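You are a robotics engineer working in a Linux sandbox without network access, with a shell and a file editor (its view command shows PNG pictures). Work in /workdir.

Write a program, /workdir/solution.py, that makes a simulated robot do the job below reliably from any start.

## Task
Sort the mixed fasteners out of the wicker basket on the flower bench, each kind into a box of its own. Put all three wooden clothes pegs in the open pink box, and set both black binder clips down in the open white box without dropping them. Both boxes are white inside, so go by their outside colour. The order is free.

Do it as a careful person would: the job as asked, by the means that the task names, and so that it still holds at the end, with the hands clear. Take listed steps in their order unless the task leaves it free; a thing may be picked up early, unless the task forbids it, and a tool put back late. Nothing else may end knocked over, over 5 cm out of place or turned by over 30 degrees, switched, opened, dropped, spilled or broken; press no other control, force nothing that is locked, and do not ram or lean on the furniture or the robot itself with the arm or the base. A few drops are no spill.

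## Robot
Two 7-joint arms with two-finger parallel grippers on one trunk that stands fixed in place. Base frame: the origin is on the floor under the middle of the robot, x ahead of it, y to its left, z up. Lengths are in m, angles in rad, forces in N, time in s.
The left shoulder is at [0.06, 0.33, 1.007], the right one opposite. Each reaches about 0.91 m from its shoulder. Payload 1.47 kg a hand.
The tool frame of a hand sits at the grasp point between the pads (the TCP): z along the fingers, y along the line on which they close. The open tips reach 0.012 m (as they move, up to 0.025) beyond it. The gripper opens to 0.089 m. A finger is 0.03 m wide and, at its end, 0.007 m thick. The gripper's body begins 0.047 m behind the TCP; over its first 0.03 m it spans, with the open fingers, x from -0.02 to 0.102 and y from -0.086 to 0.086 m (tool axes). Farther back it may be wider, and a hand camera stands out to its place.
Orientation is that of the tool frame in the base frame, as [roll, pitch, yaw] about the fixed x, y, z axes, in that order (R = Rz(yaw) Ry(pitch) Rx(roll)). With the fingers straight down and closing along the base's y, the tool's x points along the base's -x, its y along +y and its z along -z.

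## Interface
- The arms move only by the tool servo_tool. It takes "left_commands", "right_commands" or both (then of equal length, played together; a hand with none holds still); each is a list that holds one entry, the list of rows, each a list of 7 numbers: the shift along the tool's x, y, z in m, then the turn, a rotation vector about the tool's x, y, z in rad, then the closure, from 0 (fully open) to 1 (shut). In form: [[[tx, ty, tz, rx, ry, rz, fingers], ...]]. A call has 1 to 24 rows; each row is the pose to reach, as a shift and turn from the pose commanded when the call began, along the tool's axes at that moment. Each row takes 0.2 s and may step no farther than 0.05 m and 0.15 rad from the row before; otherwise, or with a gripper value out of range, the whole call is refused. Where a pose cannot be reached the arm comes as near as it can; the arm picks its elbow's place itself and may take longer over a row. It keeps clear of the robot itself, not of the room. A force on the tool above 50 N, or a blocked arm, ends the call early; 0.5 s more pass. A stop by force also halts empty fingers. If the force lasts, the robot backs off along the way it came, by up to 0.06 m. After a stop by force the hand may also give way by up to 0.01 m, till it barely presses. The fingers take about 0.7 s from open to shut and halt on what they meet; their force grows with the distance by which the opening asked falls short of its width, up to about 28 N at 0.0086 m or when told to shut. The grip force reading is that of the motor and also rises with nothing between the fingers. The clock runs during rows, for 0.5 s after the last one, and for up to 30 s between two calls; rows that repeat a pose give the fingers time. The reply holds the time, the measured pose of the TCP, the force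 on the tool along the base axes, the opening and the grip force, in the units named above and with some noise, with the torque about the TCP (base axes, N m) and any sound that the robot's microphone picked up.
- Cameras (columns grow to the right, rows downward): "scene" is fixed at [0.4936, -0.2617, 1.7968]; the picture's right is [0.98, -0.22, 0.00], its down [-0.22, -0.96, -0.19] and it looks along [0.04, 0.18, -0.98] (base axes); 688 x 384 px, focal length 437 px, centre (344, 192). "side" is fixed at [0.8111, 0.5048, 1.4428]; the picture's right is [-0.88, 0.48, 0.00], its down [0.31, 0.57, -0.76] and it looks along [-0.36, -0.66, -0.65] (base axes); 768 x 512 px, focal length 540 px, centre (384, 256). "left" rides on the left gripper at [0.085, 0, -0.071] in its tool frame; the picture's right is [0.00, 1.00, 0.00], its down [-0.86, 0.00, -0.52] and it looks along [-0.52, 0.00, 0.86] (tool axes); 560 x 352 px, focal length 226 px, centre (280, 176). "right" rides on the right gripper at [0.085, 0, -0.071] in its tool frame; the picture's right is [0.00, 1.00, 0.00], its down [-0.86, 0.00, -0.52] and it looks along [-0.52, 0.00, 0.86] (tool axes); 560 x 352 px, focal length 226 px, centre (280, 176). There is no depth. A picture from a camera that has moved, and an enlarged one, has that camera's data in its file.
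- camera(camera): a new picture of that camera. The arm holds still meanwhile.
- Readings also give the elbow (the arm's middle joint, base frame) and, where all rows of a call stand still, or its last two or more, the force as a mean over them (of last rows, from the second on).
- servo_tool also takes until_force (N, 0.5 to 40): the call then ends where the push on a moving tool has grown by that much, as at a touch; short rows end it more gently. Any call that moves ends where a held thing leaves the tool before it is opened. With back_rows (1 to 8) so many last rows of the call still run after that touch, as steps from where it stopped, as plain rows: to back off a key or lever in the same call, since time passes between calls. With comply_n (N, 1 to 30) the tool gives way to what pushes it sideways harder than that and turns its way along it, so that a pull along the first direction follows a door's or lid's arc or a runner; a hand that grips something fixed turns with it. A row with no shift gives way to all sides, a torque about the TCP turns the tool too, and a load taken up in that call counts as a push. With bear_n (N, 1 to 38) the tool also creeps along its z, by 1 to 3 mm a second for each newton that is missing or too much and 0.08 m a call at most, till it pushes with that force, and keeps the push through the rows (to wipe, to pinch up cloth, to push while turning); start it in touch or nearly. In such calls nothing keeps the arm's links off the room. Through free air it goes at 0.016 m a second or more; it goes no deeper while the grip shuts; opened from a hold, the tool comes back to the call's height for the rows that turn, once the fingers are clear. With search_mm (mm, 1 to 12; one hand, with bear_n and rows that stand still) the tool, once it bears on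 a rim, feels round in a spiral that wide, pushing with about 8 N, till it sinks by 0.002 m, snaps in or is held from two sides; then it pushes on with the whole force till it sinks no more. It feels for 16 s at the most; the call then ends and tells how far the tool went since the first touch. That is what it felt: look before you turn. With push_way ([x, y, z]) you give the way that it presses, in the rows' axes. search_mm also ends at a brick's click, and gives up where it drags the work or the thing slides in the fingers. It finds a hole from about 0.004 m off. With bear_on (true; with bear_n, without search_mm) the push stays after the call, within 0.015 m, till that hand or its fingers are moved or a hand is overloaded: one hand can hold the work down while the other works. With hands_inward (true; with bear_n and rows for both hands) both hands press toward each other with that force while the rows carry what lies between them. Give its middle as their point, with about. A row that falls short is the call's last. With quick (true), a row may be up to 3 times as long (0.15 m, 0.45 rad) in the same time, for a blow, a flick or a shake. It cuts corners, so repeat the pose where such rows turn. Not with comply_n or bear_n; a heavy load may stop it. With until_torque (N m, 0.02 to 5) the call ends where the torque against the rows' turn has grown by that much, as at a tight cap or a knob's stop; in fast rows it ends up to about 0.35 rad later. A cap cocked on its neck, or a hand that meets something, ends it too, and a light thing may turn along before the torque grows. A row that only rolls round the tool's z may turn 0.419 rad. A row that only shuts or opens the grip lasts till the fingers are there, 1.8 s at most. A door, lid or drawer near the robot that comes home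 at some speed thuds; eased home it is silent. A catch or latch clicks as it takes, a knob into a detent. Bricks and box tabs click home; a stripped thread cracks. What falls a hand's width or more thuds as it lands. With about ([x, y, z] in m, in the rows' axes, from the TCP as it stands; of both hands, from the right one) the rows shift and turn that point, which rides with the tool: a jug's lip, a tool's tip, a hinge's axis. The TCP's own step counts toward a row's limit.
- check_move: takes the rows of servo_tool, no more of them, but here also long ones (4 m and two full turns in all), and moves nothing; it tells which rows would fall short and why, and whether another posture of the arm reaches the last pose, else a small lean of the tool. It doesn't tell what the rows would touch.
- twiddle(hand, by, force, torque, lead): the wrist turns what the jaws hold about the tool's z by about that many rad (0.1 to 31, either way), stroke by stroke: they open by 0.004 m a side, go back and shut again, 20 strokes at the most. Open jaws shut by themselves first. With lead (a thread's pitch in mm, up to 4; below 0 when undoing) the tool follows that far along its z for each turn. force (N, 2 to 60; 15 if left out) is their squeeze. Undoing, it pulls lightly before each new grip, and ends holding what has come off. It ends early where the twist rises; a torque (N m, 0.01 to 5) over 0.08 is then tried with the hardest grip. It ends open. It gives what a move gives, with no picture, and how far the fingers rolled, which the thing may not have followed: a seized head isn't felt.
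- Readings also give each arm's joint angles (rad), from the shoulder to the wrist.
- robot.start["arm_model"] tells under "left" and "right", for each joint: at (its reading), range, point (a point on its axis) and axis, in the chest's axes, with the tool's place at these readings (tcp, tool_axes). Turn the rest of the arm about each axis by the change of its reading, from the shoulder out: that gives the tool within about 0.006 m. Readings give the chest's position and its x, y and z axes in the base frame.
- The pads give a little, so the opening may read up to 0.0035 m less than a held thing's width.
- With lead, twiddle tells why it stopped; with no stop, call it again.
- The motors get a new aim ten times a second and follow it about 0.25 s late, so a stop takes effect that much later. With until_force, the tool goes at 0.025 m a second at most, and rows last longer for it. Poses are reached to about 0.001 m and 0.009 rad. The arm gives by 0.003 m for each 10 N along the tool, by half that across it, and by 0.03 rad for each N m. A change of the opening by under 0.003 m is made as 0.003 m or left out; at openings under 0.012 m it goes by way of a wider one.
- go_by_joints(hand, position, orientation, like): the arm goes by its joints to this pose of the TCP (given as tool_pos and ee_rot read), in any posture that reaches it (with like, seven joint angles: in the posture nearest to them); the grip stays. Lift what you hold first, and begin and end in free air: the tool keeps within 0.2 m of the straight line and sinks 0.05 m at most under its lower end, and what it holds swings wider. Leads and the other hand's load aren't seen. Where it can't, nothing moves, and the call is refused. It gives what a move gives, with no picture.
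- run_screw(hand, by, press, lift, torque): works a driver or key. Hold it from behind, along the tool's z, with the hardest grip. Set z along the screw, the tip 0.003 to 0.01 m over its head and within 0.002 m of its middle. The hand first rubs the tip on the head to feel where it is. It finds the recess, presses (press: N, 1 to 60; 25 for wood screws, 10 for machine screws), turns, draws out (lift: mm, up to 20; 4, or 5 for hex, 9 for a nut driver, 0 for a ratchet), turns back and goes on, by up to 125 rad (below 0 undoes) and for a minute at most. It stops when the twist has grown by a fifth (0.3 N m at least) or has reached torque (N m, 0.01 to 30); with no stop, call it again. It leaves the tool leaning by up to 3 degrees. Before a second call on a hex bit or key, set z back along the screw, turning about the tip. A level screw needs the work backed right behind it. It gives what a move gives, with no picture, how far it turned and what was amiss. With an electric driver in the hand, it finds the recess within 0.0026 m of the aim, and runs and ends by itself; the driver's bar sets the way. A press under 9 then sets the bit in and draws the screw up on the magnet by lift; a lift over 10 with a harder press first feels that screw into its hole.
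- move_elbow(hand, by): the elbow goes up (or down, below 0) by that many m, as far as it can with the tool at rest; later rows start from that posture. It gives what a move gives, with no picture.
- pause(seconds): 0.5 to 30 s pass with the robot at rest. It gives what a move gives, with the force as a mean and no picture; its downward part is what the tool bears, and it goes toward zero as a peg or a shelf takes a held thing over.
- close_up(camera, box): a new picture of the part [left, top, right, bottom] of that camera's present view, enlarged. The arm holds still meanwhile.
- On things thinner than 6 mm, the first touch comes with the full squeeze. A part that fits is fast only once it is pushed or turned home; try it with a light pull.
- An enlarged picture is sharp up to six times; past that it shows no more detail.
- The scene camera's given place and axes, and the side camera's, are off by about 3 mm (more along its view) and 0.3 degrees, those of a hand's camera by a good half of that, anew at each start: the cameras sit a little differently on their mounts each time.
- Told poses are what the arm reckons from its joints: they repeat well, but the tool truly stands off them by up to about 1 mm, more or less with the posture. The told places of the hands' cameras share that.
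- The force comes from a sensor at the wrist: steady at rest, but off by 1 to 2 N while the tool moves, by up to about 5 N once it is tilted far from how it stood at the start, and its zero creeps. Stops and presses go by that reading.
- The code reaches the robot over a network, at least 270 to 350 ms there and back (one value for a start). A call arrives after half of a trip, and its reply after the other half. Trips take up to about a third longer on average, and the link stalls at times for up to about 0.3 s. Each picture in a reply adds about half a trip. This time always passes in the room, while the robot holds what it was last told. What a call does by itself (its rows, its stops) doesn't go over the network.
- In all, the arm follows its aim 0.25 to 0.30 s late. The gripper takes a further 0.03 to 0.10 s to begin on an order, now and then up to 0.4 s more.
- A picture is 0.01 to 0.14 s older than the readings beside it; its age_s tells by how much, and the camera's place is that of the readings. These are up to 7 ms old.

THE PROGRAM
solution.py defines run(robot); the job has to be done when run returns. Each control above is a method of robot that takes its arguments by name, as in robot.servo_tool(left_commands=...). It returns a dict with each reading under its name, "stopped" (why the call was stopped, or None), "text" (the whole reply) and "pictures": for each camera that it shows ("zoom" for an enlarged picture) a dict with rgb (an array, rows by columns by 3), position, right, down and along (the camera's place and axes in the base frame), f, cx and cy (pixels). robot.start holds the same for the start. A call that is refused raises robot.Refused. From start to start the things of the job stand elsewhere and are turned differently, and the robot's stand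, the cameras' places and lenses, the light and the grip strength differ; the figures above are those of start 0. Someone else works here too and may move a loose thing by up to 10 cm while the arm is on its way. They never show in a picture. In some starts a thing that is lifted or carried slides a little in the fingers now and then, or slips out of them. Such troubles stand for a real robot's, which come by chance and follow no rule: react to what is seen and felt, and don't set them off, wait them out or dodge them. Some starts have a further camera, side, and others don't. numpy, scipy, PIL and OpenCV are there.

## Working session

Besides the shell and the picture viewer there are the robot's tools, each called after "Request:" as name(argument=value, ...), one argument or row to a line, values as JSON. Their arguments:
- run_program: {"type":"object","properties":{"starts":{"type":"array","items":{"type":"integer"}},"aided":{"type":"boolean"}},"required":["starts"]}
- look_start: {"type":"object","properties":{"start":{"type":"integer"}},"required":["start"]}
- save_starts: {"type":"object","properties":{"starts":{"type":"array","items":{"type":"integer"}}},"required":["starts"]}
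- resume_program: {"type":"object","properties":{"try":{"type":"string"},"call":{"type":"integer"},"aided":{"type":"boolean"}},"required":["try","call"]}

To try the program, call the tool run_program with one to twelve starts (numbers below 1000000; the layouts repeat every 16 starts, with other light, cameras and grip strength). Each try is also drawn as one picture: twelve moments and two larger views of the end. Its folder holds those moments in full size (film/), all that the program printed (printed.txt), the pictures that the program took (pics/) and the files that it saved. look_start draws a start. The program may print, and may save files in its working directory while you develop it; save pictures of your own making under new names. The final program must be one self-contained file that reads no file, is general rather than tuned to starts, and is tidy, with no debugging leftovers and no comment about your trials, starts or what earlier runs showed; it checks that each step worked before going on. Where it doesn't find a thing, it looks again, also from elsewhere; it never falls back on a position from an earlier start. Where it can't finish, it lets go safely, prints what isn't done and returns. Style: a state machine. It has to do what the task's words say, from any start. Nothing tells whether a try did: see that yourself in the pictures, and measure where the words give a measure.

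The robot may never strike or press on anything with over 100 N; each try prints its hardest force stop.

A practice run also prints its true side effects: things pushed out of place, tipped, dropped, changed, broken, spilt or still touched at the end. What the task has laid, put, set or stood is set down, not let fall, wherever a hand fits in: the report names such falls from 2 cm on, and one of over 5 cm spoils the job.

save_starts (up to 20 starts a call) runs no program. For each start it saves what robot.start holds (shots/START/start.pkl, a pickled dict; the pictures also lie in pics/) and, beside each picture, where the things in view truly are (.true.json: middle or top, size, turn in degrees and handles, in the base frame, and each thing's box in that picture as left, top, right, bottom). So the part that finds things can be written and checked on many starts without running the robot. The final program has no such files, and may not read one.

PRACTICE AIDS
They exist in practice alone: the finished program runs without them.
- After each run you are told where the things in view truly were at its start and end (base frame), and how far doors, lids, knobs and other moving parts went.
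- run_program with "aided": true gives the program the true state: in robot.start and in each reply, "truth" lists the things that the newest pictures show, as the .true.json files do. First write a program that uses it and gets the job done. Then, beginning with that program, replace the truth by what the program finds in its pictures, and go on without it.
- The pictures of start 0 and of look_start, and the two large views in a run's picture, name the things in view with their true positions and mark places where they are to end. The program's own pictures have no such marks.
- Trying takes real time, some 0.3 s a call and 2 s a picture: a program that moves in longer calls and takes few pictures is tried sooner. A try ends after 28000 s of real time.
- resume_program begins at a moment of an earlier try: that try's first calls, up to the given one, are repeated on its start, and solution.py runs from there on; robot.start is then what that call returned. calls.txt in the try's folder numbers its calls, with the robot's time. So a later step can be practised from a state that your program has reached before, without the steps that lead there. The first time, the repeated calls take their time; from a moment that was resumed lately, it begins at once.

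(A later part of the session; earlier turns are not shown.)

```bash
cd /workdir; cat src/a_model.py src/b_plan.py
```

```text
"""Sort clothes pegs and binder clips out of a basket, each kind into its own box.

The right arm does the work and finds everything with its hand camera. The job is a
state machine (class Job); it rests on a model of the hand and of the containers, by
which each grasp and each set-down is checked for room before the arm moves.
"""
import itertools
from collections import Counter
from dataclasses import dataclass, replace
from enum import Enum, auto

import cv2
import numpy as np
from scipy import ndimage, optimize
from scipy.spatial.transform import Rotation

rad = np.radians

# ---------------------------------------------------------------- the things of the job

BENCH = 0.740


@dataclass(frozen=True)
class Shape:
    """An open container: heights, half sizes of its inside at floor and rim, and the yaws
    at which the hand fits in."""
    floor: float
    rim: float
    half_floor: tuple
    half_rim: tuple
    wall: float
    corner: float
    hand_yaws: tuple


BASKET = Shape(BENCH + 0.008, BENCH + 0.130, (0.158, 0.104), (0.170, 0.115), 0.010, 0.020, (0, 180))
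BOX = Shape(BENCH + 0.004, BENCH + 0.097, (0.063, 0.063), (0.063, 0.063), 0.002, 0.0,
            (45, 135, 225, 315))


@dataclass(frozen=True)
class Kind:
    """A fastener as it lies. Blocks are (from, to, half width, height) along its axis,
    measured from the place where it is gripped."""
    name: str
    box: str
    width: float
    blocks: tuple
    slide: float


PEG = Kind("clothes peg", "pink", 0.010, ((-0.036, 0.036, 0.005, 0.015),), 0.016)
PEG_ON_SIDE = Kind("clothes peg", "pink", 0.015, ((-0.036, 0.036, 0.008, 0.010),), 0.008)
CLIP = Kind("binder clip", "white", 0.032,
            ((-0.010, 0.010, 0.016, 0.017), (0.010, 0.040, 0.010, 0.016)), 0.006)
WANTED = {"pink": 3, "white": 2}


def turn2(yaw):
    return np.array([[np.cos(yaw), -np.sin(yaw)], [np.sin(yaw), np.cos(yaw)]])


def wrap(angle, period=2 * np.pi):
    return (angle + period / 2) % period - period / 2


def outside_rectangle(u, v, half_u, half_v, corner=0.0):
    """Signed distance from a rounded rectangle, negative inside."""
    du, dv = np.abs(u) - half_u + corner, np.abs(v) - half_v + corner
    return (np.hypot(np.maximum(du, 0), np.maximum(dv, 0))
            + np.minimum(np.maximum(du, dv), 0) - corner)


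def wireframe(low_ring, high_ring, step=0.005):
    """Points along the edges of the solid between two polygons."""
    low, high = np.asarray(low_ring, float), np.asarray(high_ring, float)
    edges = [*zip(low, np.roll(low, 1, 0)), *zip(high, np.roll(high, 1, 0)), *zip(low, high)]
    return np.vstack([np.linspace(a, b, int(np.linalg.norm(b - a) / step) + 2)
                      for a, b in edges])


def cuboid(x0, x1, y0, y1, z0, z1):
    ring = ((x0, y0), (x1, y0), (x1, y1), (x0, y1))
    return wireframe([(*c, z0) for c in ring], [(*c, z1) for c in ring])


@dataclass
class Placed:
    xy: np.ndarray
    yaw: float

    def local(self, points):
        return (np.asarray(points)[..., :2] - self.xy) @ turn2(self.yaw)

    def world(self, uv, z):
        xy = np.asarray(uv, float) @ turn2(self.yaw).T + self.xy
        return np.concatenate([xy, np.broadcast_to(z, xy.shape[:-1])[..., None]], -1)


@dataclass
class Bin(Placed):
    shape: Shape

    def beyond_wall(self, points):
        """How far points lie outside the inner face of the wall."""
        s, uv = self.shape, self.local(points)
        up = np.clip((points[..., 2] - s.floor) / (s.rim - s.floor), 0, 1)
        half = [f + up * (r - f) for f, r in zip(s.half_floor, s.half_rim)]
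        return outside_rectangle(uv[..., 0], uv[..., 1], *half, s.corner)

    def beyond_rim(self, points):
        s, uv = self.shape, self.local(points)
        return outside_rectangle(uv[..., 0], uv[..., 1], *s.half_rim, s.corner) - s.wall

    def distance(self, points):
        level = np.maximum(-self.beyond_wall(points), self.beyond_rim(points))
        above = points[..., 2] - self.shape.rim
        return np.where(above > 0, np.hypot(np.maximum(level, 0), above), level)

    def solid(self):
        u, v = np.add(self.shape.half_rim, self.shape.wall)
        own = cuboid(-u, u, -v, v, BENCH, self.shape.rim)
        return self.world(own[:, :2], own[:, 2])


@dataclass
class Item(Placed):
    kind: Kind
    floor: float
    where: str
    score: float = 0.0

    def points(self, blocks=None):
        own = np.vstack([cuboid(a, b, -half, half, 0, high)
                         for a, b, half, high in self.kind.blocks[:blocks]])
        return self.world(own[:, :2], own[:, 2] + self.floor)

    def distance(self, points, blocks=None):
        uv, gaps = self.local(points), []
        for a, b, half, high in self.kind.blocks[:blocks]:
            level = outside_rectangle(uv[..., 0] - (a + b) / 2, uv[..., 1], (b - a) / 2, half)
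            above = points[..., 2] - self.floor - high
            gaps.append(np.where(above > 0, np.hypot(np.maximum(level, 0), above),
                                 np.maximum(level, above)))
        return np.min(gaps, 0)


# ---------------------------------------------------------------- the hand

FULL_OPENING = 0.0887
SHOULDER = {"right": np.array([0.06, -0.33, 1.007]), "left": np.array([0.06, 0.33, 1.007])}
CAMERA_IN_TOOL = np.array([0.085, 0.0, -0.071])
FINGERS_DOWN = np.diag([1.0, -1.0, -1.0])


@dataclass
class Pose:
    """The TCP's place and the tool's angles: yaw is the way to the camera's side, pitch
    raises that side, roll leans the hand along the line on which it closes."""
    p: np.ndarray
    yaw: float
    pitch: float = 0.0
    roll: float = 0.0

    @property
    def angles(self):
        return np.array([self.yaw, self.pitch, self.roll])

    @property
    def R(self):
        turn = Rotation.from_euler("ZXY", [self.yaw, self.roll, -self.pitch])
        return turn.as_matrix() @ FINGERS_DOWN

    def shifted(self, by):
        return replace(self, p=self.p + by)

    def at_height(self, z):
        return replace(self, p=np.array([self.p[0], self.p[1], z]))

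    def carry(self, tool_points):
        return tool_points @ self.R.T + self.p


def azimuth(p, hand="right"):
    return np.arctan2(p[1] - SHOULDER[hand][1], p[0] - SHOULDER[hand][0])


def unwound(yaw, p, hand="right"):
    """The yaw in the winding that the last wrist joint allows at this place."""
    middle = azimuth(p, hand)
    return middle + wrap(yaw - middle)


def reach_to_spare(pose):
    """How much farther the right arm could stretch than this pose asks."""
    if abs(wrap(pose.yaw - azimuth(pose.p))) > 2.6:
        return -1.0
    z = pose.R[:, 2]
    to_wrist = pose.p - 0.247 * z - SHOULDER["right"]
    along = to_wrist @ z
    return 0.640 - np.hypot(np.linalg.norm(to_wrist - along * z) - 0.076, along)


def knuckle_angle(opening):
    return np.arcsin((opening / 2 - 0.009) / 0.055)


def tip_depth(opening):
    return 0.055 * np.cos(knuckle_angle(opening)) - 0.030


def body_points():
    def section(half_x, half_y, z):
        quarter = [(half_x, half_y - 0.012), (half_x - 0.008, half_y)]
        half = quarter + [(-x, y) for x, y in quarter[::-1]]
        return [(x, y, z) for x, y in half + [(-x, -y) for x, y in half]]

    housing = ((0.101, -0.064), (0.114, -0.087), (0.091, -0.101), (0.078, -0.079))
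    return np.vstack([
        wireframe(section(0.023, 0.049, -0.047), section(0.031, 0.052, -0.100)),
        wireframe(section(0.031, 0.052, -0.100), section(0.040, 0.048, -0.170), 0.008),
        cuboid(-0.057, -0.030, -0.018, 0.018, -0.124, -0.083),
        wireframe([(x, -0.014, z) for x, z in housing], [(x, 0.014, z) for x, z in housing]),
        np.linspace((0.036, 0, -0.118), (0.085, 0, -0.086), 12)])


BODY = body_points()


def finger_parts(opening):
    """Both fingers and their links, each as the points of a nearly convex solid."""
    y, tip, bend = opening / 2, tip_depth(opening), knuckle_angle(opening) + 0.5
    finger = np.vstack([cuboid(-0.016, 0.016, y, y + 0.007, tip - 0.040, tip),
                        cuboid(-0.008, 0.008, y + 0.007, y + 0.013, tip - 0.045, tip - 0.008)])
    outline = [(y + 0.008, tip - 0.040), (y + 0.018, tip - 0.043), (y + 0.034, tip - 0.060),
               (0.036 + 0.055 * np.sin(bend), -0.091 + 0.055 * np.cos(bend)), (0.046, -0.090)]
    link = wireframe([(-0.008, *c) for c in outline], [(0.008, *c) for c in outline])
    return [part * (1, side, 1) for part in (finger, link) for side in (1, -1)]


def hand_points(opening):
    return np.vstack([*finger_parts(opening), BODY])


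def clearance(points, obstacles):
    return min((o.distance(points).min() for o in obstacles), default=1.0)



# ---------------------------------------------------------------- planning

CARRY_Z = BASKET.rim + 0.075
GOOD_PITCH = rad(15)
TIP_GAP = 0.001
RELEASE = 0.007


@dataclass
class Grasp:
    item: Item
    pose: Pose
    opening: float

    @property
    def entry(self):
        """The pose from which the fingers slide down along the item's sides."""
        up = Rotation.from_euler("ZX", [self.pose.yaw, self.pose.roll]).apply([0, 0, 0.02])
        return self.pose.shifted(up)

    def held_points(self):
        """The item in the tool frame, once the jaws have centred and squared it."""
        tip = np.array([0.0, 0.0, tip_depth(self.item.kind.width)])
        item = replace(self.item, yaw=self.item.yaw + wrap(self.pose.yaw - self.item.yaw, np.pi))
        under = self.pose.carry(tip)
        under[:2] = item.world([item.local(under)[0], 0.0], 0.0)[:2]
        return (item.points() - under) @ replace(self.pose, roll=0.0).R + tip


def shortfall(gap, wish):
    return max(0.0, 1.0 - gap / wish) ** 2


def cheapest(candidates, penalty):
    """Of (cost, plan) pairs, the plan whose cost plus penalty is least, and that sum."""
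    best, least = None, np.inf
    for cost, plan in sorted(candidates, key=lambda c: c[0]):
        if cost >= least:
            break
        total = cost + penalty(plan)
        if total < least:
            best, least = plan, total
    return best, least


def reach_penalty(pose):
    spare = min(reach_to_spare(pose), reach_to_spare(pose.at_height(CARRY_Z)))
    return shortfall(spare, 0.03) if spare > 0 else np.inf


def wall_penalty(points, bins, least=0.003):
    gap = clearance(points, bins)
    return 6 * shortfall(gap, 0.009) if gap > least else np.inf


def plan_grasp(item, bins, others, yaw_near=None):
    """The most upright grasp across the item that leaves the hand room, and its cost."""
    kind, candidates, hands = item.kind, [], {}
    tip, height = np.array([0.0, 0.0, tip_depth(kind.width)]), kind.blocks[0][3]
    for flip, skew, play in itertools.product((0, np.pi), rad([0, -15, 15]), (0.012, 0.009)):
        yaw = unwound(item.yaw + flip + skew, item.xy)
        if yaw_near is not None and abs(yaw - yaw_near) > np.pi / 2:
            continue
        opening = kind.width + play + min(0.032, 2 * kind.blocks[0][1]) * abs(np.sin(skew))
        hands[opening] = hand_points(opening)
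        corners = np.array([(x, y, 0) for x in (-0.016, 0.016)
                            for y in (-opening / 2 - 0.007, opening / 2 + 0.007)])
        for pitch, roll in itertools.product(rad(np.arange(-10, 41, 5)), rad(np.arange(-18, 19, 3))):
            R = Pose(tip, yaw, pitch, roll).R
            lift = TIP_GAP - (corners @ R[2]).min()
            bite = height - lift - abs(R[2, 1]) * kind.width / 2 + 0.008 * abs(R[2, 0])
            if bite < 0.0065:
                continue
            aside = (lift - height / 2) * np.tan(roll)
            for slide in np.linspace(-1, 1, 3 if skew else 5) * kind.slide:
                along = item.world([slide, 0.0], 0.0)[:2]
                under = Placed(along, yaw).world([0.010 * R[2, 0], -aside], item.floor + lift)
                cost = (abs(pitch - GOOD_PITCH) / rad(15) + abs(roll) / rad(12) + abs(skew) / rad(5)
                        + 0.4 * abs(slide) / kind.slide + 0.5 * (play < 0.012)
                        + 8 * shortfall(bite, 0.011) + 0.1 * abs(yaw - azimuth(item.xy))
                        + 1.0 * (kind is CLIP and flip != 0))
                pose = Pose(under - R @ tip, yaw, pitch, roll)
                candidates.append((cost, Grasp(item, pose, opening)))

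    def penalty(grasp):
        points = grasp.pose.carry(hands[grasp.opening])
        if wall_penalty(points[::7], bins) == np.inf:
            return np.inf
        points = np.vstack([points, points + grasp.entry.p - grasp.pose.p])
        gap = clearance(points[points[:, 2] < item.floor + 0.04], others)
        if gap < 0.001:
            return np.inf
        return 3 * shortfall(gap, 0.006) + wall_penalty(points, bins) + reach_penalty(grasp.pose)

    return cheapest(candidates, penalty)


def plan_drag(item, bins, others, may_end_at):
    """Where the shut fingers press on the item, and the shift that draws it into the open."""
    body, hand = item.points(), hand_points(0.0)

    def room(by):
        if clearance(body + by / 4, bins) < min(clearance(body, bins), 0.002) - 0.001:
            return -np.inf
        return (min(clearance(body + by, bins), 0.06) + min(clearance(body + by, others), 0.02)
                + min(clearance(body + by / 2, others), 0.0) - 0.1 * np.linalg.norm(by))

    shifts = [length * np.array([np.cos(way), np.sin(way), 0])
              for length in (0.02, 0.035, 0.05, 0.065) for way in rad(np.arange(0, 360, 20))]
    shifts = [by for by in shifts if room(by) > -np.inf and may_end_at(item.xy + by[:2])]
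    if not shifts:
        return None
    by, candidates = max(shifts, key=room), []
    height = item.kind.blocks[0][3]
    for yaw, pitch, roll in itertools.product(
            rad(np.arange(-135, 136, 15)), rad(np.arange(-30, 31, 10)), rad(np.arange(-20, 21, 10))):
        R = Pose(np.zeros(3), azimuth(item.xy) + yaw, pitch, roll).R
        for off, slide in itertools.product((0.0, -0.013, 0.013), (0.0, -1.0, 1.0)):
            if 0.016 * abs(R[2, 0]) + off * R[2, 0] + 0.007 * abs(R[2, 1]) < height - 0.003:
                top = item.world([slide * item.kind.slide, 0.0], item.floor + height)
                cost = (abs(pitch) / rad(20) + abs(roll) / rad(10) + abs(slide) + abs(off) / 0.013
                        + 0.1 * abs(yaw))
                candidates.append((cost, Pose(top - R @ (off, 0, tip_depth(0.0)),
                                              azimuth(item.xy) + yaw, pitch, roll)))

    def penalty(pose):
        points = pose.carry(hand) - (0, 0, 0.002)
        if wall_penalty(points[::7], bins, 0.0) == np.inf:
            return np.inf
        way = np.vstack([points, points + by / 2, points + by])
        return (wall_penalty(way, bins, 0.0) + reach_penalty(pose)
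                + shortfall(clearance(points[points[:, 2] < item.floor + 0.04], others), 0.002))

    pose = cheapest(candidates, penalty)[0]
    return pose and (pose, by)


def plan_set_down(grasp, into, bins, inside, more_to_come, yaw_near=None):
    """The pose at which the held item meets a container's floor: clear of the walls and of
    what lies there, and off the middle if more is to come."""
    kind, shape, held = grasp.item.kind, into.shape, grasp.held_points()
    both, room = np.vstack([held, hand_points(kind.width + RELEASE)]), np.array(shape.half_floor)
    candidates = []
    for turn, skew, tilt, roll in itertools.product(
            rad(shape.hand_yaws), rad([0, -10, 10]), rad(np.arange(-25, 26, 5)),
            rad([0, -7, 7, -14, 14])):
        yaw = unwound(into.yaw + turn + skew, into.xy)
        if yaw_near is not None and abs(yaw - yaw_near) > np.pi / 4:
            continue
        pose = Pose(np.array([*into.xy, 0.0]), yaw, grasp.pose.pitch + tilt, roll)
        points = pose.carry(both)
        height = shape.floor - points[:, 2].min()
        points[:, 2] += height
        uv = into.local(points[points[:, 2] < shape.rim + 0.006])
        low, high = -room - uv.min(0), room - uv.max(0)
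        slack = (high - low) / 2
        if slack.min() < 0.003:
            continue
        fall = points[:len(held), 2].mean() - shape.floor - kind.blocks[0][3] / 2
        margin = np.minimum(slack, np.maximum(0.007, slack / 3))
        for shift in itertools.product(*np.linspace(low + margin, high - margin, 3).T):
            by = into.world(shift, height) - (*into.xy, 0.0)
            off_middle = np.linalg.norm(points[:len(held), :2] + by[:2] - into.xy, axis=1).min()
            walls = min((shift - low).min(), (high - shift).min())
            cost = (abs(tilt) / rad(25) + abs(roll) / rad(15) + abs(skew) / rad(60)
                    + (fall / 0.009) ** 2 + 8 * shortfall(walls, 0.011)
                    + 0.25 * abs(yaw - grasp.pose.yaw) + 0.15 * abs(yaw - azimuth(into.xy))
                    + (6 * shortfall(off_middle, 0.028) if more_to_come else 3 * off_middle))
            candidates.append((cost, pose.shifted(by)))

    def penalty(pose):
        points = pose.carry(both)
        things = clearance(points[points[:, 2] < shape.floor + 0.04], inside)
        neighbours = clearance(points, [b for b in bins if b is not into])
        if neighbours < 0.005:
            return np.inf
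        return (4 * shortfall(neighbours, 0.012) + reach_penalty(pose)
                + min(5 * shortfall(things, 0.005), 12 + 300 * abs(things)))

    return cheapest(candidates, penalty)[0]
```

```bash
cd /workdir; cat src/d_see.py src/e_items.py
```

```text
# ---------------------------------------------------------------- pictures

class View:
    """A picture with its camera. Solids are point sets that hide what lies behind them."""

    def __init__(self, picture, solids=(), camera_error=0.0, cast=1.0):
        self.rgb = (np.asarray(picture["rgb"]) / cast).astype(np.float32)
        self.position = np.asarray(picture["position"], float) + camera_error
        self.axes = np.array([picture["right"], picture["down"], picture["along"]], float)
        self.f, self.centre = picture["f"], np.array([picture["cx"], picture["cy"]])
        hidden = np.zeros(self.rgb.shape[:2], np.uint8)
        for solid in solids:
            outline = cv2.convexHull(self.project(solid).clip(-9000, 9000).astype(np.int32))
            cv2.fillConvexPoly(hidden, outline, 1)
        margin = np.ones((int(self.f / 25) | 1,) * 2)
        self.free = 1.0 - cv2.dilate(hidden, margin).astype(np.float32)

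    def project(self, points):
        own = (np.asarray(points, float) - self.position) @ self.axes.T
        return self.centre + self.f * own[..., :2] / np.maximum(own[..., 2:], 1e-3)

    def blurred(self, grain, z):
        """The picture without detail finer than the grain, at that height."""
        sigma = 0.45 * grain * self.f / max(self.position[2] - z, 0.05)
        return cv2.GaussianBlur(self.rgb, (0, 0), max(sigma, 0.3))

    def sample(self, points, image=None):
        """The colours at a grid of points, and which of the points are in plain view."""
        at = (self.project(points) - 0.5).astype(np.float32)
        colours = cv2.remap(self.rgb if image is None else image, at, None, cv2.INTER_LINEAR,
                            borderMode=cv2.BORDER_REPLICATE)
        return colours, cv2.remap(self.free, at, None, cv2.INTER_LINEAR) > 0.99


def grid(half_u, half_v, grain):
    """Plane coordinates of a picture whose columns run along u and rows along v."""
    u, v = (np.arange(-n, n + 1) * grain for n in (round(half_u / grain), round(half_v / grain)))
    return np.stack(np.meshgrid(u, v), -1)


def ramp(x, zero, one):
    return np.clip((x - zero) / (one - zero), 0, 1)


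def logarithm(rgb):
    return np.log(rgb + 12.0)


def box_mean(image, columns, rows):
    return cv2.blur(image.astype(np.float32), (int(columns) | 1, int(rows) | 1),
                    borderType=cv2.BORDER_CONSTANT)


def shifted(image, columns, rows):
    """At each pixel, the value that lies so many columns and rows away."""
    move = np.array([[1, 0, -columns], [0, 1, -rows]], np.float32)
    return cv2.warpAffine(image, move, image.shape[1::-1])


def whitish(rgb):
    top = rgb.max(-1) + 1
    return ramp(rgb.min(-1) / top, 0.55, 0.70) * ramp(top, 35, 70)


def tan_coloured(rgb):
    r, g, b = np.moveaxis(logarithm(rgb), -1, 0)
    return ramp(r - b, 0.18, 0.32) * ramp(r - g, -0.02, 0.05) * ramp(g - b, 0.05, 0.15)


# ---------------------------------------------------------------- finding the containers

def rim_outline(shape):
    """Half sizes and height of the rim's outer edge."""
    return np.add(shape.half_rim, shape.wall), shape.rim - shape.wall / 2 * (shape is BASKET)


def rim_candidates(view, shape, middle, radius):
    """Places where four straight edges at rim height enclose the right colour, best first."""
    half, z = rim_outline(shape)
    grain, colour = (0.004, tan_coloured) if shape is BASKET else (0.0025, whitish)
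    image, (hu, hv) = view.blurred(grain, z), half / grain
    uv = grid(*[radius + half.max() + 0.01] * 2, grain)
    near, found = np.linalg.norm(uv, axis=-1) < radius, []
    for yaw in rad(np.arange(0, 180 if shape is BASKET else 90, 3)):
        frame = Placed(middle, yaw)
        rgb, seen = view.sample(frame.world(uv, z), image)
        level, inner = logarithm(rgb), cv2.erode(seen.astype(np.float32), np.ones((3, 3)))
        score = box_mean(np.where(seen, colour(rgb), 0.6), 1.8 * hu, 1.8 * hv) ** 4
        for du, dv in ((1, 0), (0, 1)):
            slope = cv2.Sobel(level, -1, du, dv, scale=0.125) * inner[..., None]
            slope = box_mean(slope, 1 + 12 * dv, 1 + 12 * du)
            for side in (-1, 1):
                edge = np.linalg.norm(np.maximum(-side * slope, 0), axis=-1)
                edge = np.where(inner > 0, edge / (edge + 0.12), 0.2)
                edge = cv2.dilate(edge, np.ones((1 + 2 * dv, 1 + 2 * du)))
                edge = box_mean(edge, 1 + 1.6 * hu * dv, 1 + 1.6 * hv * du)
                score *= np.sqrt(np.abs(shifted(edge, side * hu * du, side * hv * dv)))
        score *= near
        peaks = (score == cv2.dilate(score, np.ones((21, 21)))) & (score > 0.04)
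        found += [(float(s), Bin(frame.world(at, z)[:2], yaw, shape))
                  for s, at in zip(score[peaks], uv[peaks])]
    kept = []
    for score, candidate in sorted(found, key=lambda c: -c[0]):
        if all(np.linalg.norm(candidate.xy - k.xy) > 1.7 * half.min() for _, k in kept):
            kept.append((score, candidate))
    return kept


@dataclass
class RimFit:
    """A container as fitted, by how much it looks too large, and on each of its four sides
    how many of six stretches are in view and how many of these show the rim."""
    bin: Bin
    excess: float
    seen: np.ndarray
    met: np.ndarray

    @property
    def plausible(self):
        return self.met.sum() >= max(14, 0.6 * self.seen.sum())

    @property
    def certain(self):
        return (self.met.sum() >= max(12, 0.85 * self.seen.sum())
                and np.all(self.met >= np.maximum(self.seen / 2, 1)))


def fit_rim(view, guess):
    """Lay the rim's outline on the edges near it."""
    shape = guess.shape
    half, z = rim_outline(shape)
    normals = np.repeat([(1, 0), (0, 1), (-1, 0), (0, -1)], 6, axis=0)
    tangents = normals[:, ::-1] * (-1, 1)
    lengths = (np.abs(tangents) @ half - shape.corner * 1.5 - 0.004) / 3
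    places = normals * half + tangents * (np.tile(np.arange(6) - 2.5, 4) * lengths)[:, None]
    lever = places[:, 0] * normals[:, 1] - places[:, 1] * normals[:, 0]
    design = np.column_stack([normals, lever, np.ones(24)])
    image, fit, excess = view.blurred(shape.wall / 5, z), guess, 0.0

    def strip(k, across):
        along = np.linspace(-0.5, 0.5, 25)[:, None, None] * lengths[k] * tangents[k]
        return view.sample(fit.world(places[k] + along + across[:, None] * normals[k], z), image)

    for span in (0.009, 0.005, 0.003):
        offsets, weights, seen = np.zeros(24), np.zeros(24), np.zeros(24, bool)
        across = excess + np.arange(-span, span + 1e-6, 0.00025)
        for k in range(24):
            rgb, in_view = strip(k, across)
            if in_view.all():
                profile = np.sqrt(rgb).mean(0)
                slope = ndimage.gaussian_filter1d(profile, 2, axis=0, order=1, mode="nearest")
                edge = np.linalg.norm(np.minimum(slope, 0), axis=-1)
                edge *= 1 - 0.5 * ((across - excess) / span) ** 2
                offsets[k], weights[k] = across[edge.argmax()], min(edge.max() / 0.15, 1)
                seen[k] = True
        step = optimize.least_squares(
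            lambda x: np.append(weights * (design @ x - offsets), x * (0.05, 0.05, 0.005, 0.3)),
            np.zeros(4), loss="cauchy", f_scale=span / 6, x_scale=0.001).x
        fit, excess = Bin(fit.world(step[:2], z)[:2], fit.yaw + step[2], shape), step[3]
    colour = tan_coloured if shape is BASKET else whitish
    within = np.array([colour(strip(k, excess - np.linspace(0.002, 0.008, 7))[0]).mean()
                       for k in range(24)])
    met = ((np.abs(design @ step - offsets) < 0.0008 + shape.wall / 8) & (weights > 0.3)
           & (within > 0.5))
    return RimFit(fit, excess, seen.reshape(4, 6).sum(1), met.reshape(4, 6).sum(1))


def find_containers(view, shape, number):
    """The containers of a shape, up to that number, that show in a picture from high above."""
    found = []
    for score, guess in rim_candidates(view, shape, view.position[:2] + (0.08, 0), 0.42)[:number]:
        fit = fit_rim(view, guess)
        if score > 0.25 and fit.certain or score > 0.36 and fit.plausible:
            found.append(fit.bin)
    return found


def find_again(view, old):
    """A fit of a known container, which may have been moved; None if it doesn't show."""
    unmoved = fit_rim(view, old)
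    if unmoved.certain:
        return unmoved
    for _, guess in rim_candidates(view, old.shape, old.xy, 0.125)[:3]:
        if (moved := fit_rim(view, guess)).certain:
            return moved
    return unmoved if unmoved.plausible and np.linalg.norm(unmoved.bin.xy - old.xy) < 0.006 else None


def colour_inside(view, box):
    return np.median(view.sample(box.world(grid(0.05, 0.05, 0.005), BOX.rim))[0], (0, 1))


def pinkness(view, box, basket):
    """How much redder than its inside the box's outside is; None if no outer wall shows."""
    half, rim = rim_outline(BOX)
    inside, wall = colour_inside(view, box), grid(0.055, 0.012, 0.004)
    eye, colours = box.local(view.position), []
    for normal in np.array([(1, 0), (0, 1), (-1, 0), (0, -1)]):
        if eye @ normal - half[0] > 0.12 * (view.position[2] - rim):
            points = box.world(normal * half + wall[..., :1] * normal[::-1], rim - 0.03 + wall[..., 1])
            rays = view.position - points
            at_basket_rim = points + rays * (BASKET.rim - points[..., 2:]) / rays[..., 2:]
            rgb, seen = view.sample(points)
            seen &= basket.beyond_rim(at_basket_rim) > 0.01
            colours += list(logarithm(rgb[seen]) - logarithm(inside))
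    if len(colours) < 60:
        return None
    r, g, _ = np.median(colours, 0)
    return r - g


# ---------------------------------------------------------------- finding the fasteners

MM = 0.001


def patch(u0, u1, v0, v1, slant=0.0):
    """Points, a millimetre apart, of a part of a fastener's top view (in mm)."""
    u, v = np.meshgrid(np.arange(u0, u1 + 0.1), np.arange(v0, v1 + 0.1))
    return np.column_stack([u.ravel(), (v + slant * u).ravel()])


def mirrored(points):
    return np.vstack([points, points * (1, -1)])


# For each way to lie: the height at which it shows, the turn after which it looks the same,
# the least score, and its zones (cue, points, weight). A zone of negative weight should be
# free of its cue.
LOOKS = {
    PEG: (0.014, 180, 0.50, [
        *[("plain wood", patch(u, u + 21, -2, 2), 0.4) for u in (-32, -10.5, 11)],
        ("plain wood", mirrored(patch(-32, 32, 5.5, 8.5)), -1.0),
        ("plain wood", patch(36, 45, -2, 2), -0.4), ("plain wood", patch(-45, -36, -2, 2), -0.4)]),
    PEG_ON_SIDE: (0.008, 360, 0.55, [
        *[("light wood", patch(u, u + 19, 3.8, 4.8, 0.07) * (1, side), 0.2)
          for u in (-31, -11, 9) for side in (-1, 1)],
        ("metal", patch(-1, 1, -1, 1), 0.6), ("light wood", patch(12, 34, -1.5, 1.5), -0.5),
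        ("light wood", mirrored(patch(-31, 28, 9, 11, 0.07)), -0.6)]),
    CLIP: (0.008, 360, 0.32, [
        ("black", patch(-7, 7, 1, 14), 0.6), ("black", patch(-7, 7, -14, -1), 0.6),
        *[("edge", side, 0.3) for side in (
            patch(-6, 6, 16, 16), patch(-6, 6, -16, -16), patch(-9, -9, -13, 13))],
        ("wire", mirrored(patch(12, 36, 3, 9)), 0.25),
        ("black", mirrored(patch(-8, 8, 17, 23)), -0.8),
        ("black", patch(10, 16, -15, 15), -0.4), ("black", patch(-16, -10, -15, 15), -0.4)]),
}


def hues(rgb):
    """Redness and yellowness, both zero for grey."""
    r, g, b = np.moveaxis(np.log(rgb + 6), -1, 0)
    return r - g, g - b


def cues(rgb, seen, on_white):
    """Maps of what the surface is like, from a top view with two pixels to the millimetre."""
    rgb = np.where(seen[..., None], rgb, np.median(rgb[seen], 0))
    coarse = cv2.resize(rgb, None, fx=0.25, fy=0.25, interpolation=cv2.INTER_AREA)
    ground = cv2.medianBlur(coarse.clip(0, 255).astype(np.uint8), 31).astype(np.float32)
    ground = cv2.resize(ground, rgb.shape[1::-1])

    soft = cv2.GaussianBlur(rgb, (0, 0), 1.0)
    light, (red, yellow) = logarithm(soft.mean(-1)), hues(soft)
    lighter = light - logarithm(ground.mean(-1))
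    slope = np.hypot(*np.gradient(light))
    rough = cv2.GaussianBlur(slope, (0, 0), 1.8) / (cv2.blur(slope, (61, 61)) + 0.02)
    thin = cv2.morphologyEx(light, cv2.MORPH_TOPHAT, np.ones((7, 7)))
    wood = tan_coloured(soft) * ramp(red, 0.42, 0.32) * ramp(yellow, 0.75, 0.60)
    grey, not_green = ramp(yellow, 0.24, 0.12) * ramp(red, 0.45, 0.30), ramp(red, -0.2, -0.08)

    if on_white:
        # Shadows are dark here too, but less so than a clip beside them, and have no outline.
        darkest = cv2.erode(cv2.medianBlur(lighter.astype(np.float32), 5), np.ones((21, 21)))
        black = ramp(lighter / np.minimum(darkest, -0.4), 0.35, 0.55) * (1 - wood)
        edge = cv2.dilate(ramp(slope, 0.025, 0.06), np.ones((7, 7)))
    else:
        dim = ramp(light - logarithm(np.maximum(ground.mean(-1), 70)), 0.3, 0.0)
        black, edge = np.maximum(grey * dim, ramp(lighter, -0.45, -0.75)), 1.0
        overexposed = ramp(soft[..., 1], 215, 230)
        wood = np.maximum(wood, overexposed)

    maps = {
        "plain wood": wood * ramp(rough, 0.50, 0.25) * ramp(lighter, -0.6, -0.3),
        "light wood": wood * np.maximum(ramp(lighter, -0.05, 0.2), 1 - tan_coloured(ground)),
        "black": cv2.medianBlur((255 * black * not_green).astype(np.uint8), 13) / 255,
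        "edge": edge,
        "metal": ramp(np.hypot(red, yellow), 0.22, 0.12) * ramp(lighter, -0.5, -0.1),
        "wire": cv2.dilate(grey * not_green * ramp(thin, 0.04, 0.14), np.ones((5, 5))),
    }
    return {name: cv2.GaussianBlur(np.where(seen, m, 0.15), (0, 0), 0.8)[::2, ::2].astype(np.float32)
            for name, m in maps.items()}


def likeness(zones, mean_of):
    """How well a fastener's zones show their cues, given a way to take a zone's mean."""
    score = 1.0
    for cue, points, weight in zones:
        mean = mean_of(cue, points)
        score = score * np.clip(mean if weight > 0 else 1 - mean, 0.01, 1) ** abs(weight)
    return score


def matches(maps, zones, period):
    """The poses (column, row, turn) at which the zones fit the cue maps, with their scores."""
    def everywhere(turn):
        def mean_of(cue, points):
            at = np.round(points @ turn2(turn).T).astype(int)
            low = np.minimum(at.min(0), 0)
            kernel = np.zeros((np.maximum(at.max(0), 0) - low + 1)[::-1], np.float32)
            np.add.at(kernel, tuple((at - low).T[::-1]), 1 / len(at))
            return cv2.filter2D(maps[cue], -1, kernel, anchor=tuple(map(int, -low)),
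                                borderType=cv2.BORDER_CONSTANT)
        return likeness(zones, mean_of)

    turns = rad(np.arange(0, period, 5))
    scores = np.array([everywhere(turn) for turn in turns], np.float32)
    best, found = scores.max(0), []
    peaks = np.argwhere((best == cv2.dilate(best, np.ones((9, 9)))) & (best > 0.15))
    for row, column in sorted(peaks, key=lambda at: -best[tuple(at)])[:10]:
        start = np.array([column, row, turns[scores[:, row, column].argmax()]])
        fit = optimize.minimize(
            lambda x: -likeness(zones, lambda cue, points: zone_mean(maps[cue], points, x)),
            start, method="Nelder-Mead", options=dict(
                initial_simplex=start + np.vstack([np.zeros(3), np.diag([1, 1, 0.04])]),
                xatol=0.05, fatol=0.002))
        found.append((-fit.fun, fit.x))
    return found


def zone_mean(image, points, pose):
    at = points @ turn2(pose[2]).T + pose[:2]
    return ndimage.map_coordinates(image, at.T[::-1], order=1).mean()


def find_items(view, area, half, floor, where, strictness=1.0):
    """The fasteners that lie on a floor, within a rectangle of it."""
    uv, found = grid(*np.round(half, 3), MM / 2), []
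    for kind, (top, period, least, zones) in LOOKS.items():
        rgb, seen = view.sample(area.world(uv, floor + top))
        if not seen.any():
            continue
        maps = cues(rgb, seen, on_white=where in WANTED)
        for score, pose in matches(maps, zones, period):
            xy = area.world(uv[0, 0] + pose[:2] * MM, floor)[:2]
            if score > least * strictness:
                found.append(Item(xy, wrap(area.yaw + pose[2]), kind, floor, where, score))
    kept = []
    for item in sorted(found, key=lambda i: -i.score):
        core = item.world(patch(-6, 6, 0, 0) * MM * (1 if item.kind is CLIP else 5), floor)
        if all(np.mean(k.distance(core, blocks=1) < 0.003) < 0.5 for k in kept):
            kept.append(item)
    return kept


def on_runner(view, place):
    """Whether the bench's green runner shows on both sides of this place."""
    shares = []
    for side in (-1, 1):
        rgb, seen = view.sample(place.world(grid(0.035, 0.012, MM) + (0, side * 0.024), BENCH))
        if seen.mean() > 0.15:
            shares.append(np.mean(hues(rgb[seen])[0] < -0.15))
    return min(shares, default=0.0) > 0.15


def over_white_floor(view, box):
    rgb, seen = view.sample(box.world(grid(0.055, 0.055, 2 * MM), BOX.floor))
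    return seen.any() and np.mean(np.hypot(*hues(rgb[seen])) < 0.25) > 0.5
```

```bash
cd /workdir; cat src/f_arm.py src/g_job.py
```

```text
# ---------------------------------------------------------------- the arm and its camera

class Arm:
    """Straight moves of one hand, and its latest readings."""

    def __init__(self, robot, hand, reading=None):
        self.robot, self.hand, self.reading = robot, hand, reading or robot.start
        self.opening = self.width

    @property
    def width(self):
        return self.reading[self.hand + "_width"]

    @property
    def pose(self):
        p = np.array(self.reading[self.hand + "_tool_pos"])
        R = Rotation.from_euler("xyz", self.reading[self.hand + "_ee_rot"]).as_matrix()
        yaw, roll, dip = Rotation.from_matrix(R @ FINGERS_DOWN).as_euler("ZXY")
        return Pose(p, unwound(yaw, p, self.hand), -dip, roll)

    def play(self, path, **options):
        """One call through these poses; False if it was stopped or refused."""
        start, closure = self.pose, float(np.clip(1 - self.opening / FULL_OPENING, 0, 1))
        back = start.R.T
        rows = [[*(back @ (q.p - start.p)), *Rotation.from_matrix(back @ q.R).as_rotvec(), closure]
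                for q in path]
        try:
            self.reading = self.robot.servo_tool(**{self.hand + "_commands": [rows]}, **options)
        except self.robot.Refused:
            return False
        stopped = self.reading["stopped"]
        if stopped and "left the tool" in stopped:
            self.reading = self.robot.pause(seconds=1.0)
        return not stopped

    def grip(self, opening):
        self.opening = opening
        return self.play([self.pose] * 2)

    def move(self, *goals, step=0.04, **options):
        """Go through the goals on straight lines; False if it was stopped or fell short."""
        goals, end = list(goals), goals[-1]
        for _ in range(12):
            last, path = self.pose, []
            while goals and len(path) < 24:
                shift, turn = goals[0].p - last.p, goals[0].angles - last.angles
                count = int(max(np.linalg.norm(shift) / step, np.abs(turn).sum() / 0.13)) + 1
                path += [Pose(last.p + shift * k, *(last.angles + turn * k))
                         for k in np.arange(1, count + 1) / count]
                if len(path) <= 24:
                    last = goals.pop(0)
            if not self.play(path[:24], **options):
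                return False
            if not goals:
                break
        return (np.linalg.norm(self.pose.p - end.p) < 0.004
                and np.abs(self.pose.angles - end.angles).max() < 0.05)

    def rise(self):
        """Straight up to where the hand is free to travel."""
        for _ in range(2):
            if self.pose.p[2] < CARRY_Z - 0.005:
                self.move(self.pose.at_height(CARRY_Z), step=0.02)


class Camera:
    """The hand camera, corrected for its mounting error and for the colour of the light."""

    def __init__(self, arm):
        self.arm, self.error, self.cast = arm, np.zeros(3), np.ones(3)

    def go_to(self, place, yaw=0.0, pitch=rad(22)):
        pose = Pose(np.zeros(3), unwound(yaw, place), pitch)
        self.arm.rise()
        self.arm.move(pose.shifted(place - pose.R @ CAMERA_IN_TOOL))

    def as_view(self, picture, solids):
        pose = self.arm.pose
        fingers = [pose.carry(part) for part in finger_parts(self.arm.width)]
        return View(picture, [*fingers, *solids], pose.R @ self.error, self.cast)

    def look(self, solids=()):
        hand = self.arm.hand
        return self.as_view(self.arm.robot.camera(camera=hand)["pictures"][hand], solids)

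    def close_up(self, view, area, half, z, solids=()):
        """An enlarged picture of a level rectangle; the view itself if that isn't in it."""
        at = view.project(area.world(np.multiply(half, [(1, 1), (1, -1), (-1, 1), (-1, -1)]), z))
        low, high = np.maximum(at.min(0), 0), np.minimum(at.max(0), view.rgb.shape[1::-1])
        if (high - low).min() < 30:
            return view
        reply = self.arm.robot.close_up(camera=self.arm.hand, box=[*map(float, (*low, *high))])
        return self.as_view(reply["pictures"]["zoom"], solids)


# ---------------------------------------------------------------- the job

class State(Enum):
    PARK = auto()
    SURVEY = auto()
    CALIBRATE = auto()
    INSPECT = auto()
    CHOOSE = auto()
    APPROACH = auto()
    GRASP = auto()
    DRAG = auto()
    CARRY = auto()
    LOWER = auto()
    RELEASE = auto()
    CHECK = auto()
    COUNT = auto()
    SEARCH = auto()
    FINISH = auto()
    DONE = auto()


# The left arm folds back with its elbow inboard, since a wall stands on that side.
LEFT_ARM_PARKED = dict(hand="left", position=[0.25, 0.36, 1.16], orientation=[3.14, 0.0, -2.34],
                       like=[-0.16, -0.87, 0.0, 2.16, 0.0, 1.86, -2.5])
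SURVEY_PLACES = np.array([(0.43, -0.12, 1.30), (0.45, -0.38, 1.28), (0.45, 0.10, 1.28),
                          (0.56, -0.22, 1.26), (0.36, -0.26, 1.30)])
SEARCH_PLACES = list(itertools.product((0.40, 0.52, 0.64), np.arange(-0.50, 0.35, 0.14)))
MOST_VISITS = 30
MOST_FAILURES = 4
AWKWARD = 9.0


class Job:
    """Each state is the method of its name, which returns the next state."""

    def __init__(self, robot):
        self.robot, self.arm = robot, Arm(robot, "right")
        self.camera = Camera(self.arm)
        self.visits = Counter()
        self.bins = {}
        self.items = []
        self.failed = []
        self.unchecked = []
        self.searched = []
        self.last_seen = SURVEY_PLACES[0, :2]
        self.item = self.plan = self.destination = self.target = None
        self.refusals = 0

    def run(self):
        state = State.PARK
        while state is not State.DONE:
            self.visits[state] += 1
            if self.visits[state] > MOST_VISITS and not self.holding():
                state = State.FINISH
            state = getattr(self, state.name.lower())()

    # ------------------------------------------------------------ what is known

    def holding(self):
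        return self.arm.opening == 0 and self.arm.width > 0.004

    def inside(self, name):
        return [i for i in self.items if i.where == name]

    def others(self, item):
        return [i for i in self.items if i is not item]

    def failures(self, item):
        return sum(f.kind.box == item.kind.box and np.linalg.norm(f.xy - item.xy) < 0.012
                   for f in self.failed)

    def to_do(self):
        return [i for i in self.items if i.where != i.kind.box and self.failures(i) < MOST_FAILURES]

    def missing(self):
        have = Counter(i.where for i in self.items if i.where == i.kind.box)
        return Counter(WANTED) - have

    def refit(self, name, view):
        """Find a container again; its contents move with it. Gives the fit, or None."""
        old = self.bins[name]
        fit = find_again(view, old)
        if fit:
            turn = wrap(fit.bin.yaw - old.yaw, np.pi / 2 if old.shape is BOX else np.pi)
            new = self.bins[name] = replace(fit.bin, yaw=old.yaw + turn)
            for item in self.inside(name):
                item.xy, item.yaw = new.world(old.local(item.xy), 0.0)[:2], item.yaw + turn
        return fit

    def stand_over(self, name, aside=(0.0, 0.0), higher=0.0):
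        """Bring the camera to where it sees a container's whole rim."""
        it = self.bins[name]
        if it.shape is BASKET:
            self.camera.go_to(it.world(aside, 1.14 + higher), wrap(it.yaw + np.pi / 2, np.pi))
        else:
            turn = np.clip(self.arm.pose.yaw - azimuth(it.xy), -2.0, 2.0)
            self.camera.go_to(it.world(aside, 1.06 + higher), azimuth(it.xy) + turn)

    def look_into(self, name, aside=(0.0, 0.0)):
        """Take stock of a container from above; False if it isn't there."""
        self.arm.rise()
        self.arm.opening = FULL_OPENING
        for _ in range(3):
            was = self.bins[name]
            self.stand_over(name, aside)
            view = self.camera.look()
            if not self.refit(name, view):
                return False
            if np.linalg.norm(self.bins[name].xy - was.xy) < 0.02:
                break
        here = self.bins[name]
        half, floor = np.add(here.shape.half_floor, 0.012), here.shape.floor
        view = self.camera.close_up(view, here, half, floor + 0.01)
        self.items = [i for i in self.items if i.where != name]
        self.items += [i for i in find_items(view, here, half, floor, name)
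                       if here.beyond_wall(i.points(blocks=1)).max() < 0.005]
        return True

    def look_on_bench(self, place):
        area, half = Placed(place, 0.0), (0.11, 0.14)
        solids = [b.solid() for b in self.bins.values()]
        self.camera.go_to(area.world((0, 0), 1.10), pitch=rad(28))
        view = self.camera.close_up(self.camera.look(solids), area, half, BENCH, solids)
        for item in find_items(view, area, half, BENCH, "bench"):
            whole = outside_rectangle(*area.local(item.xy), *half) < -0.045
            known = clearance(item.world([(0, 0)], BENCH), self.items) < 0.003
            if whole and not known and item.kind.box in self.missing() and on_runner(view, item):
                self.items.append(item)

    def look_again_at_item(self):
        """Take the chosen item's place from a close picture; False if it has gone."""
        old, half = self.item, (0.07, 0.07)
        view = self.camera.close_up(self.camera.look(), old, half, old.floor + 0.01)
        self.items = self.others(old)
        for new in find_items(view, old, half, old.floor, old.where, strictness=0.85):
            if new.kind.box == old.kind.box and np.linalg.norm(new.xy - old.xy) < 0.012:
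                self.item = new
                self.items.append(new)
                return True
        return False

    def try_again(self):
        """Note a failure at the chosen item, and come up with empty fingers."""
        self.failed.append(self.item)
        if self.holding():
            self.arm.grip(self.arm.width + RELEASE)
        self.arm.rise()
        if self.item.where in WANTED:
            self.unchecked.append(self.item.where)
        if self.item.where == "bench":
            self.last_seen, self.searched = self.item.xy, []
        return State.CHECK

    def lost(self):
        """The item has left the fingers, and may have fallen anywhere near."""
        print(f"The {self.item.kind.name} slipped out.")
        self.last_seen, self.searched, self.unchecked = self.arm.pose.p[:2], [], list(WANTED)
        self.arm.rise()
        return State.CHECK

    # ------------------------------------------------------------ states

    def park(self):
        """Take the left arm out of the right one's way."""
        try:
            at = self.robot.go_by_joints(**LEFT_ARM_PARKED)["left_tool_pos"]
            if np.allclose(at, LEFT_ARM_PARKED["position"], atol=0.05):
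                return State.SURVEY
        except self.robot.Refused:
            pass
        if self.visits[State.PARK] > 2:
            return State.SURVEY
        left = Arm(self.robot, "left", self.robot.pause(seconds=0.5))
        left.move(left.pose.shifted((-0.02, 0.03, 0.02)))
        return State.PARK

    def survey(self):
        """Find the basket, and tell the boxes apart by their outer walls."""
        found = {}
        self.arm.opening = FULL_OPENING
        for place in np.roll(SURVEY_PLACES, 1 - self.visits[State.SURVEY], axis=0):
            self.camera.go_to(place, pitch=rad(31))
            view = self.camera.look()
            for basket in find_containers(view, BASKET, 1):
                found.setdefault("basket", basket)
            for box in find_containers(view, BOX, 2) if found else ():
                is_new = all(np.linalg.norm(box.xy - b.xy) > 0.1 for b in found.values())
                if is_new and (pink := pinkness(view, box, found["basket"])) is not None:
                    found.setdefault("pink" if pink > 0.16 else "white", box)
            if len(found) == 3:
                self.bins, self.items = found, []
                self.unchecked = list(WANTED) if self.visits[State.CHOOSE] else []
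                return State.CHECK if self.camera.error.any() else State.CALIBRATE
        print("Not found:", ", ".join(sorted({"basket", *WANTED} - set(found))))
        return State.SURVEY if self.visits[State.SURVEY] < 2 else State.FINISH

    def calibrate(self):
        """See the white box from opposite sides: the two fits differ by twice the camera's
        offset, the rim's size tells its height, and the inside tells the colour of white."""
        fits = []
        for side in (-1, 1):
            box = self.bins["white"]
            self.camera.go_to(box.world((0, 0), 1.06), azimuth(box.xy) + side * np.pi / 2)
            view = self.camera.look()
            fits.append(self.refit("white", view))
            if not fits[-1]:
                return State.SURVEY
        first, second = fits
        too_large = (first.excess + second.excess) / 2 / rim_outline(BOX)[0][0]
        error = np.array([*(first.bin.xy - second.bin.xy) / 2,
                          -too_large * (view.position[2] - BOX.rim)])
        if np.linalg.norm(error[:2]) > 0.006:
            return State.CALIBRATE if self.visits[State.CALIBRATE] < 3 else State.CHECK
        white = colour_inside(view, second.bin)
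        self.camera.error, self.camera.cast = error @ self.arm.pose.R, white / white.mean()
        return State.CHECK

    def check(self):
        """See what lies in the boxes whose contents may have changed."""
        while self.unchecked:
            if not self.look_into(self.unchecked.pop()):
                return State.SURVEY
        return State.INSPECT

    def inspect(self):
        return State.CHOOSE if self.look_into("basket") else State.SURVEY

    def choose(self):
        """Take the easiest item next; one that is awkward to reach is dragged free first."""
        plans = [(item, *plan_grasp(item, self.bins.values(), self.others(item)))
                 for item in self.to_do()]
        if not plans:
            return State.COUNT
        self.item, self.plan, cost = min(plans, key=lambda p: min(p[2], 20) + 4 * self.failures(p[0]))
        drag_first = self.failures(self.item) in ((0, 2) if cost > AWKWARD else (2,))
        return State.DRAG if self.plan is None or drag_first else State.APPROACH

    def approach(self):
        self.arm.opening = self.plan.opening
        if self.arm.move(self.plan.entry.at_height(CARRY_Z)) and self.look_again_at_item():
            self.plan, _ = plan_grasp(self.item, self.bins.values(), self.others(self.item),
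                                      self.plan.pose.yaw)
            if self.plan:
                return State.GRASP
        return self.try_again()

    def grasp(self):
        arm, plan = self.arm, self.plan
        arm.opening = plan.opening
        if (arm.move(plan.entry.at_height(CARRY_Z))
                and arm.move(plan.entry.shifted((0, 0, 0.01)), until_force=5)):
            arm.move(plan.entry, plan.pose, step=0.004, until_force=4)
        if np.linalg.norm(arm.pose.p - plan.pose.p) > 0.004:
            return self.try_again()
        arm.grip(0.0)
        self.items = self.others(self.item)
        if abs(arm.width - self.item.kind.width) > (0.003 if self.item.kind is CLIP else 0.006):
            return self.try_again()
        arm.move(plan.entry, plan.entry.at_height(CARRY_Z), step=0.025)
        self.destination, self.refusals = self.item.kind.box, 0
        return State.CARRY if self.holding() else self.lost()

    def drag(self):
        """Press lightly on the item with shut fingers, and draw it away from what is in the way."""
        arm = self.arm
        self.camera.go_to(self.item.world((0, 0), 1.06), azimuth(self.item.xy))
        if not self.look_again_at_item():
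            return self.try_again()
        item, view = self.item, self.camera.look()
        plan = plan_drag(item, self.bins.values(), self.others(item),
                         lambda xy: item.where != "bench" or on_runner(view, Placed(xy, np.pi / 2)))
        if plan:
            pose, by = plan
            arm.opening = 0.001
            if (arm.move(pose.at_height(CARRY_Z))
                    and arm.move(pose.shifted((0, 0, 0.014)), until_force=5)
                    and not arm.move(pose.shifted((0, 0, -0.010)), step=0.001, until_force=2.5)):
                arm.move(arm.pose.shifted(by), step=0.003, bear_n=3, push_way=[*-pose.R[2]])
                if item.where == "bench":
                    item.xy = item.xy + by[:2]
        return self.try_again()

    def carry(self):
        """Bring the item over its destination, and aim by a picture taken there."""
        arm, name, yaw = self.arm, self.destination, None
        arm.rise()
        settled = False
        for _ in range(5):
            into, inside = self.bins[name], self.inside(name)
            self.target = plan_set_down(self.plan, into, self.bins.values(), inside,
                                        len(inside) + 1 < WANTED.get(name, 0), yaw)
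            if self.target is None:
                break
            arrived = arm.move(self.target.at_height(CARRY_Z), step=0.03)
            if not self.holding():
                return self.lost()
            if settled and arrived:
                return State.LOWER
            if not self.find_while_holding(name):
                break
            settled = np.linalg.norm(self.bins[name].xy - into.xy) < 0.015
            yaw = self.target.yaw if settled else None
        if not self.holding():
            return self.lost()
        if name == "basket":
            return State.FINISH
        self.destination = "basket"
        return State.CARRY

    def find_while_holding(self, name):
        for higher in (None, 0.06, 0.14):
            if higher:
                self.stand_over(name, higher=higher)
            held = self.arm.pose.carry(self.plan.held_points())
            if self.refit(name, self.camera.look([held])):
                return True
        return False

    def lower(self):
        """Go down till the item rests on the floor. If something else stops the hand, aim
        again; after that, put the item back to take it afresh."""
        arm, into = self.arm, self.bins[self.destination]
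        if arm.move(self.target.shifted((0, 0, 0.010)), until_force=4):
            arm.move(self.target.shifted((0, 0, -0.009)), step=0.001, until_force=3)
        if not self.holding():
            return self.lost()
        is_down = arm.pose.p[2] - self.target.p[2] < (0.022 if self.refusals else 0.012)
        if is_down and (into.shape is BASKET or over_white_floor(self.camera.look(), into)):
            return State.RELEASE
        self.refusals += 1
        if self.refusals > 1:
            self.destination = "basket"
        return State.CARRY if self.refusals < 5 else State.FINISH

    def release(self):
        self.arm.grip(self.arm.width + RELEASE)
        self.arm.rise()
        self.searched = []
        if self.destination in WANTED:
            self.unchecked.append(self.destination)
        return State.CHECK

    def count(self):
        """With nothing left to fetch, count what is in both boxes."""
        if not all(self.look_into(name) for name in WANTED):
            return State.SURVEY
        if self.to_do():
            return State.CHOOSE
        return State.SEARCH if self.missing() else State.FINISH

    def search(self):
        """Look for what is missing: over the bench, then in the containers from aside."""
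        self.arm.opening = FULL_OPENING
        for place in sorted(SEARCH_PLACES, key=lambda p: np.linalg.norm(p - self.last_seen)):
            in_basket = self.bins["basket"].beyond_rim(np.array(place)) < -0.03
            if place not in self.searched and not in_basket:
                self.searched.append(place)
                self.look_on_bench(np.array(place))
                if self.to_do():
                    return State.CHOOSE
        for name, side in itertools.product(self.bins, (-0.4, 0.4)):
            if (name, side) not in self.searched:
                self.searched.append((name, side))
                if not self.look_into(name, side * np.array(self.bins[name].shape.half_floor)):
                    return State.SURVEY
                if self.to_do() or not self.missing():
                    return State.CHOOSE
        return State.FINISH

    def finish(self):
        arm = self.arm
        if self.holding():
            arm.move(arm.pose.at_height(BENCH + 0.02), until_force=3)
            arm.grip(arm.width + RELEASE)
        arm.rise()
        arm.opening = FULL_OPENING
        arm.move(arm.pose.at_height(max(arm.pose.p[2], CARRY_Z + 0.12)))
        for name, number in self.missing().items():
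            kind = PEG if name == PEG.box else CLIP
            print(f"Not done: {number} {kind.name}(s) not seen in the {name} box.")
        if not self.missing():
            print("Done: three pegs are in the pink box and two clips in the white one.")
        return State.DONE


def run(robot):
    Job(robot).run()
```

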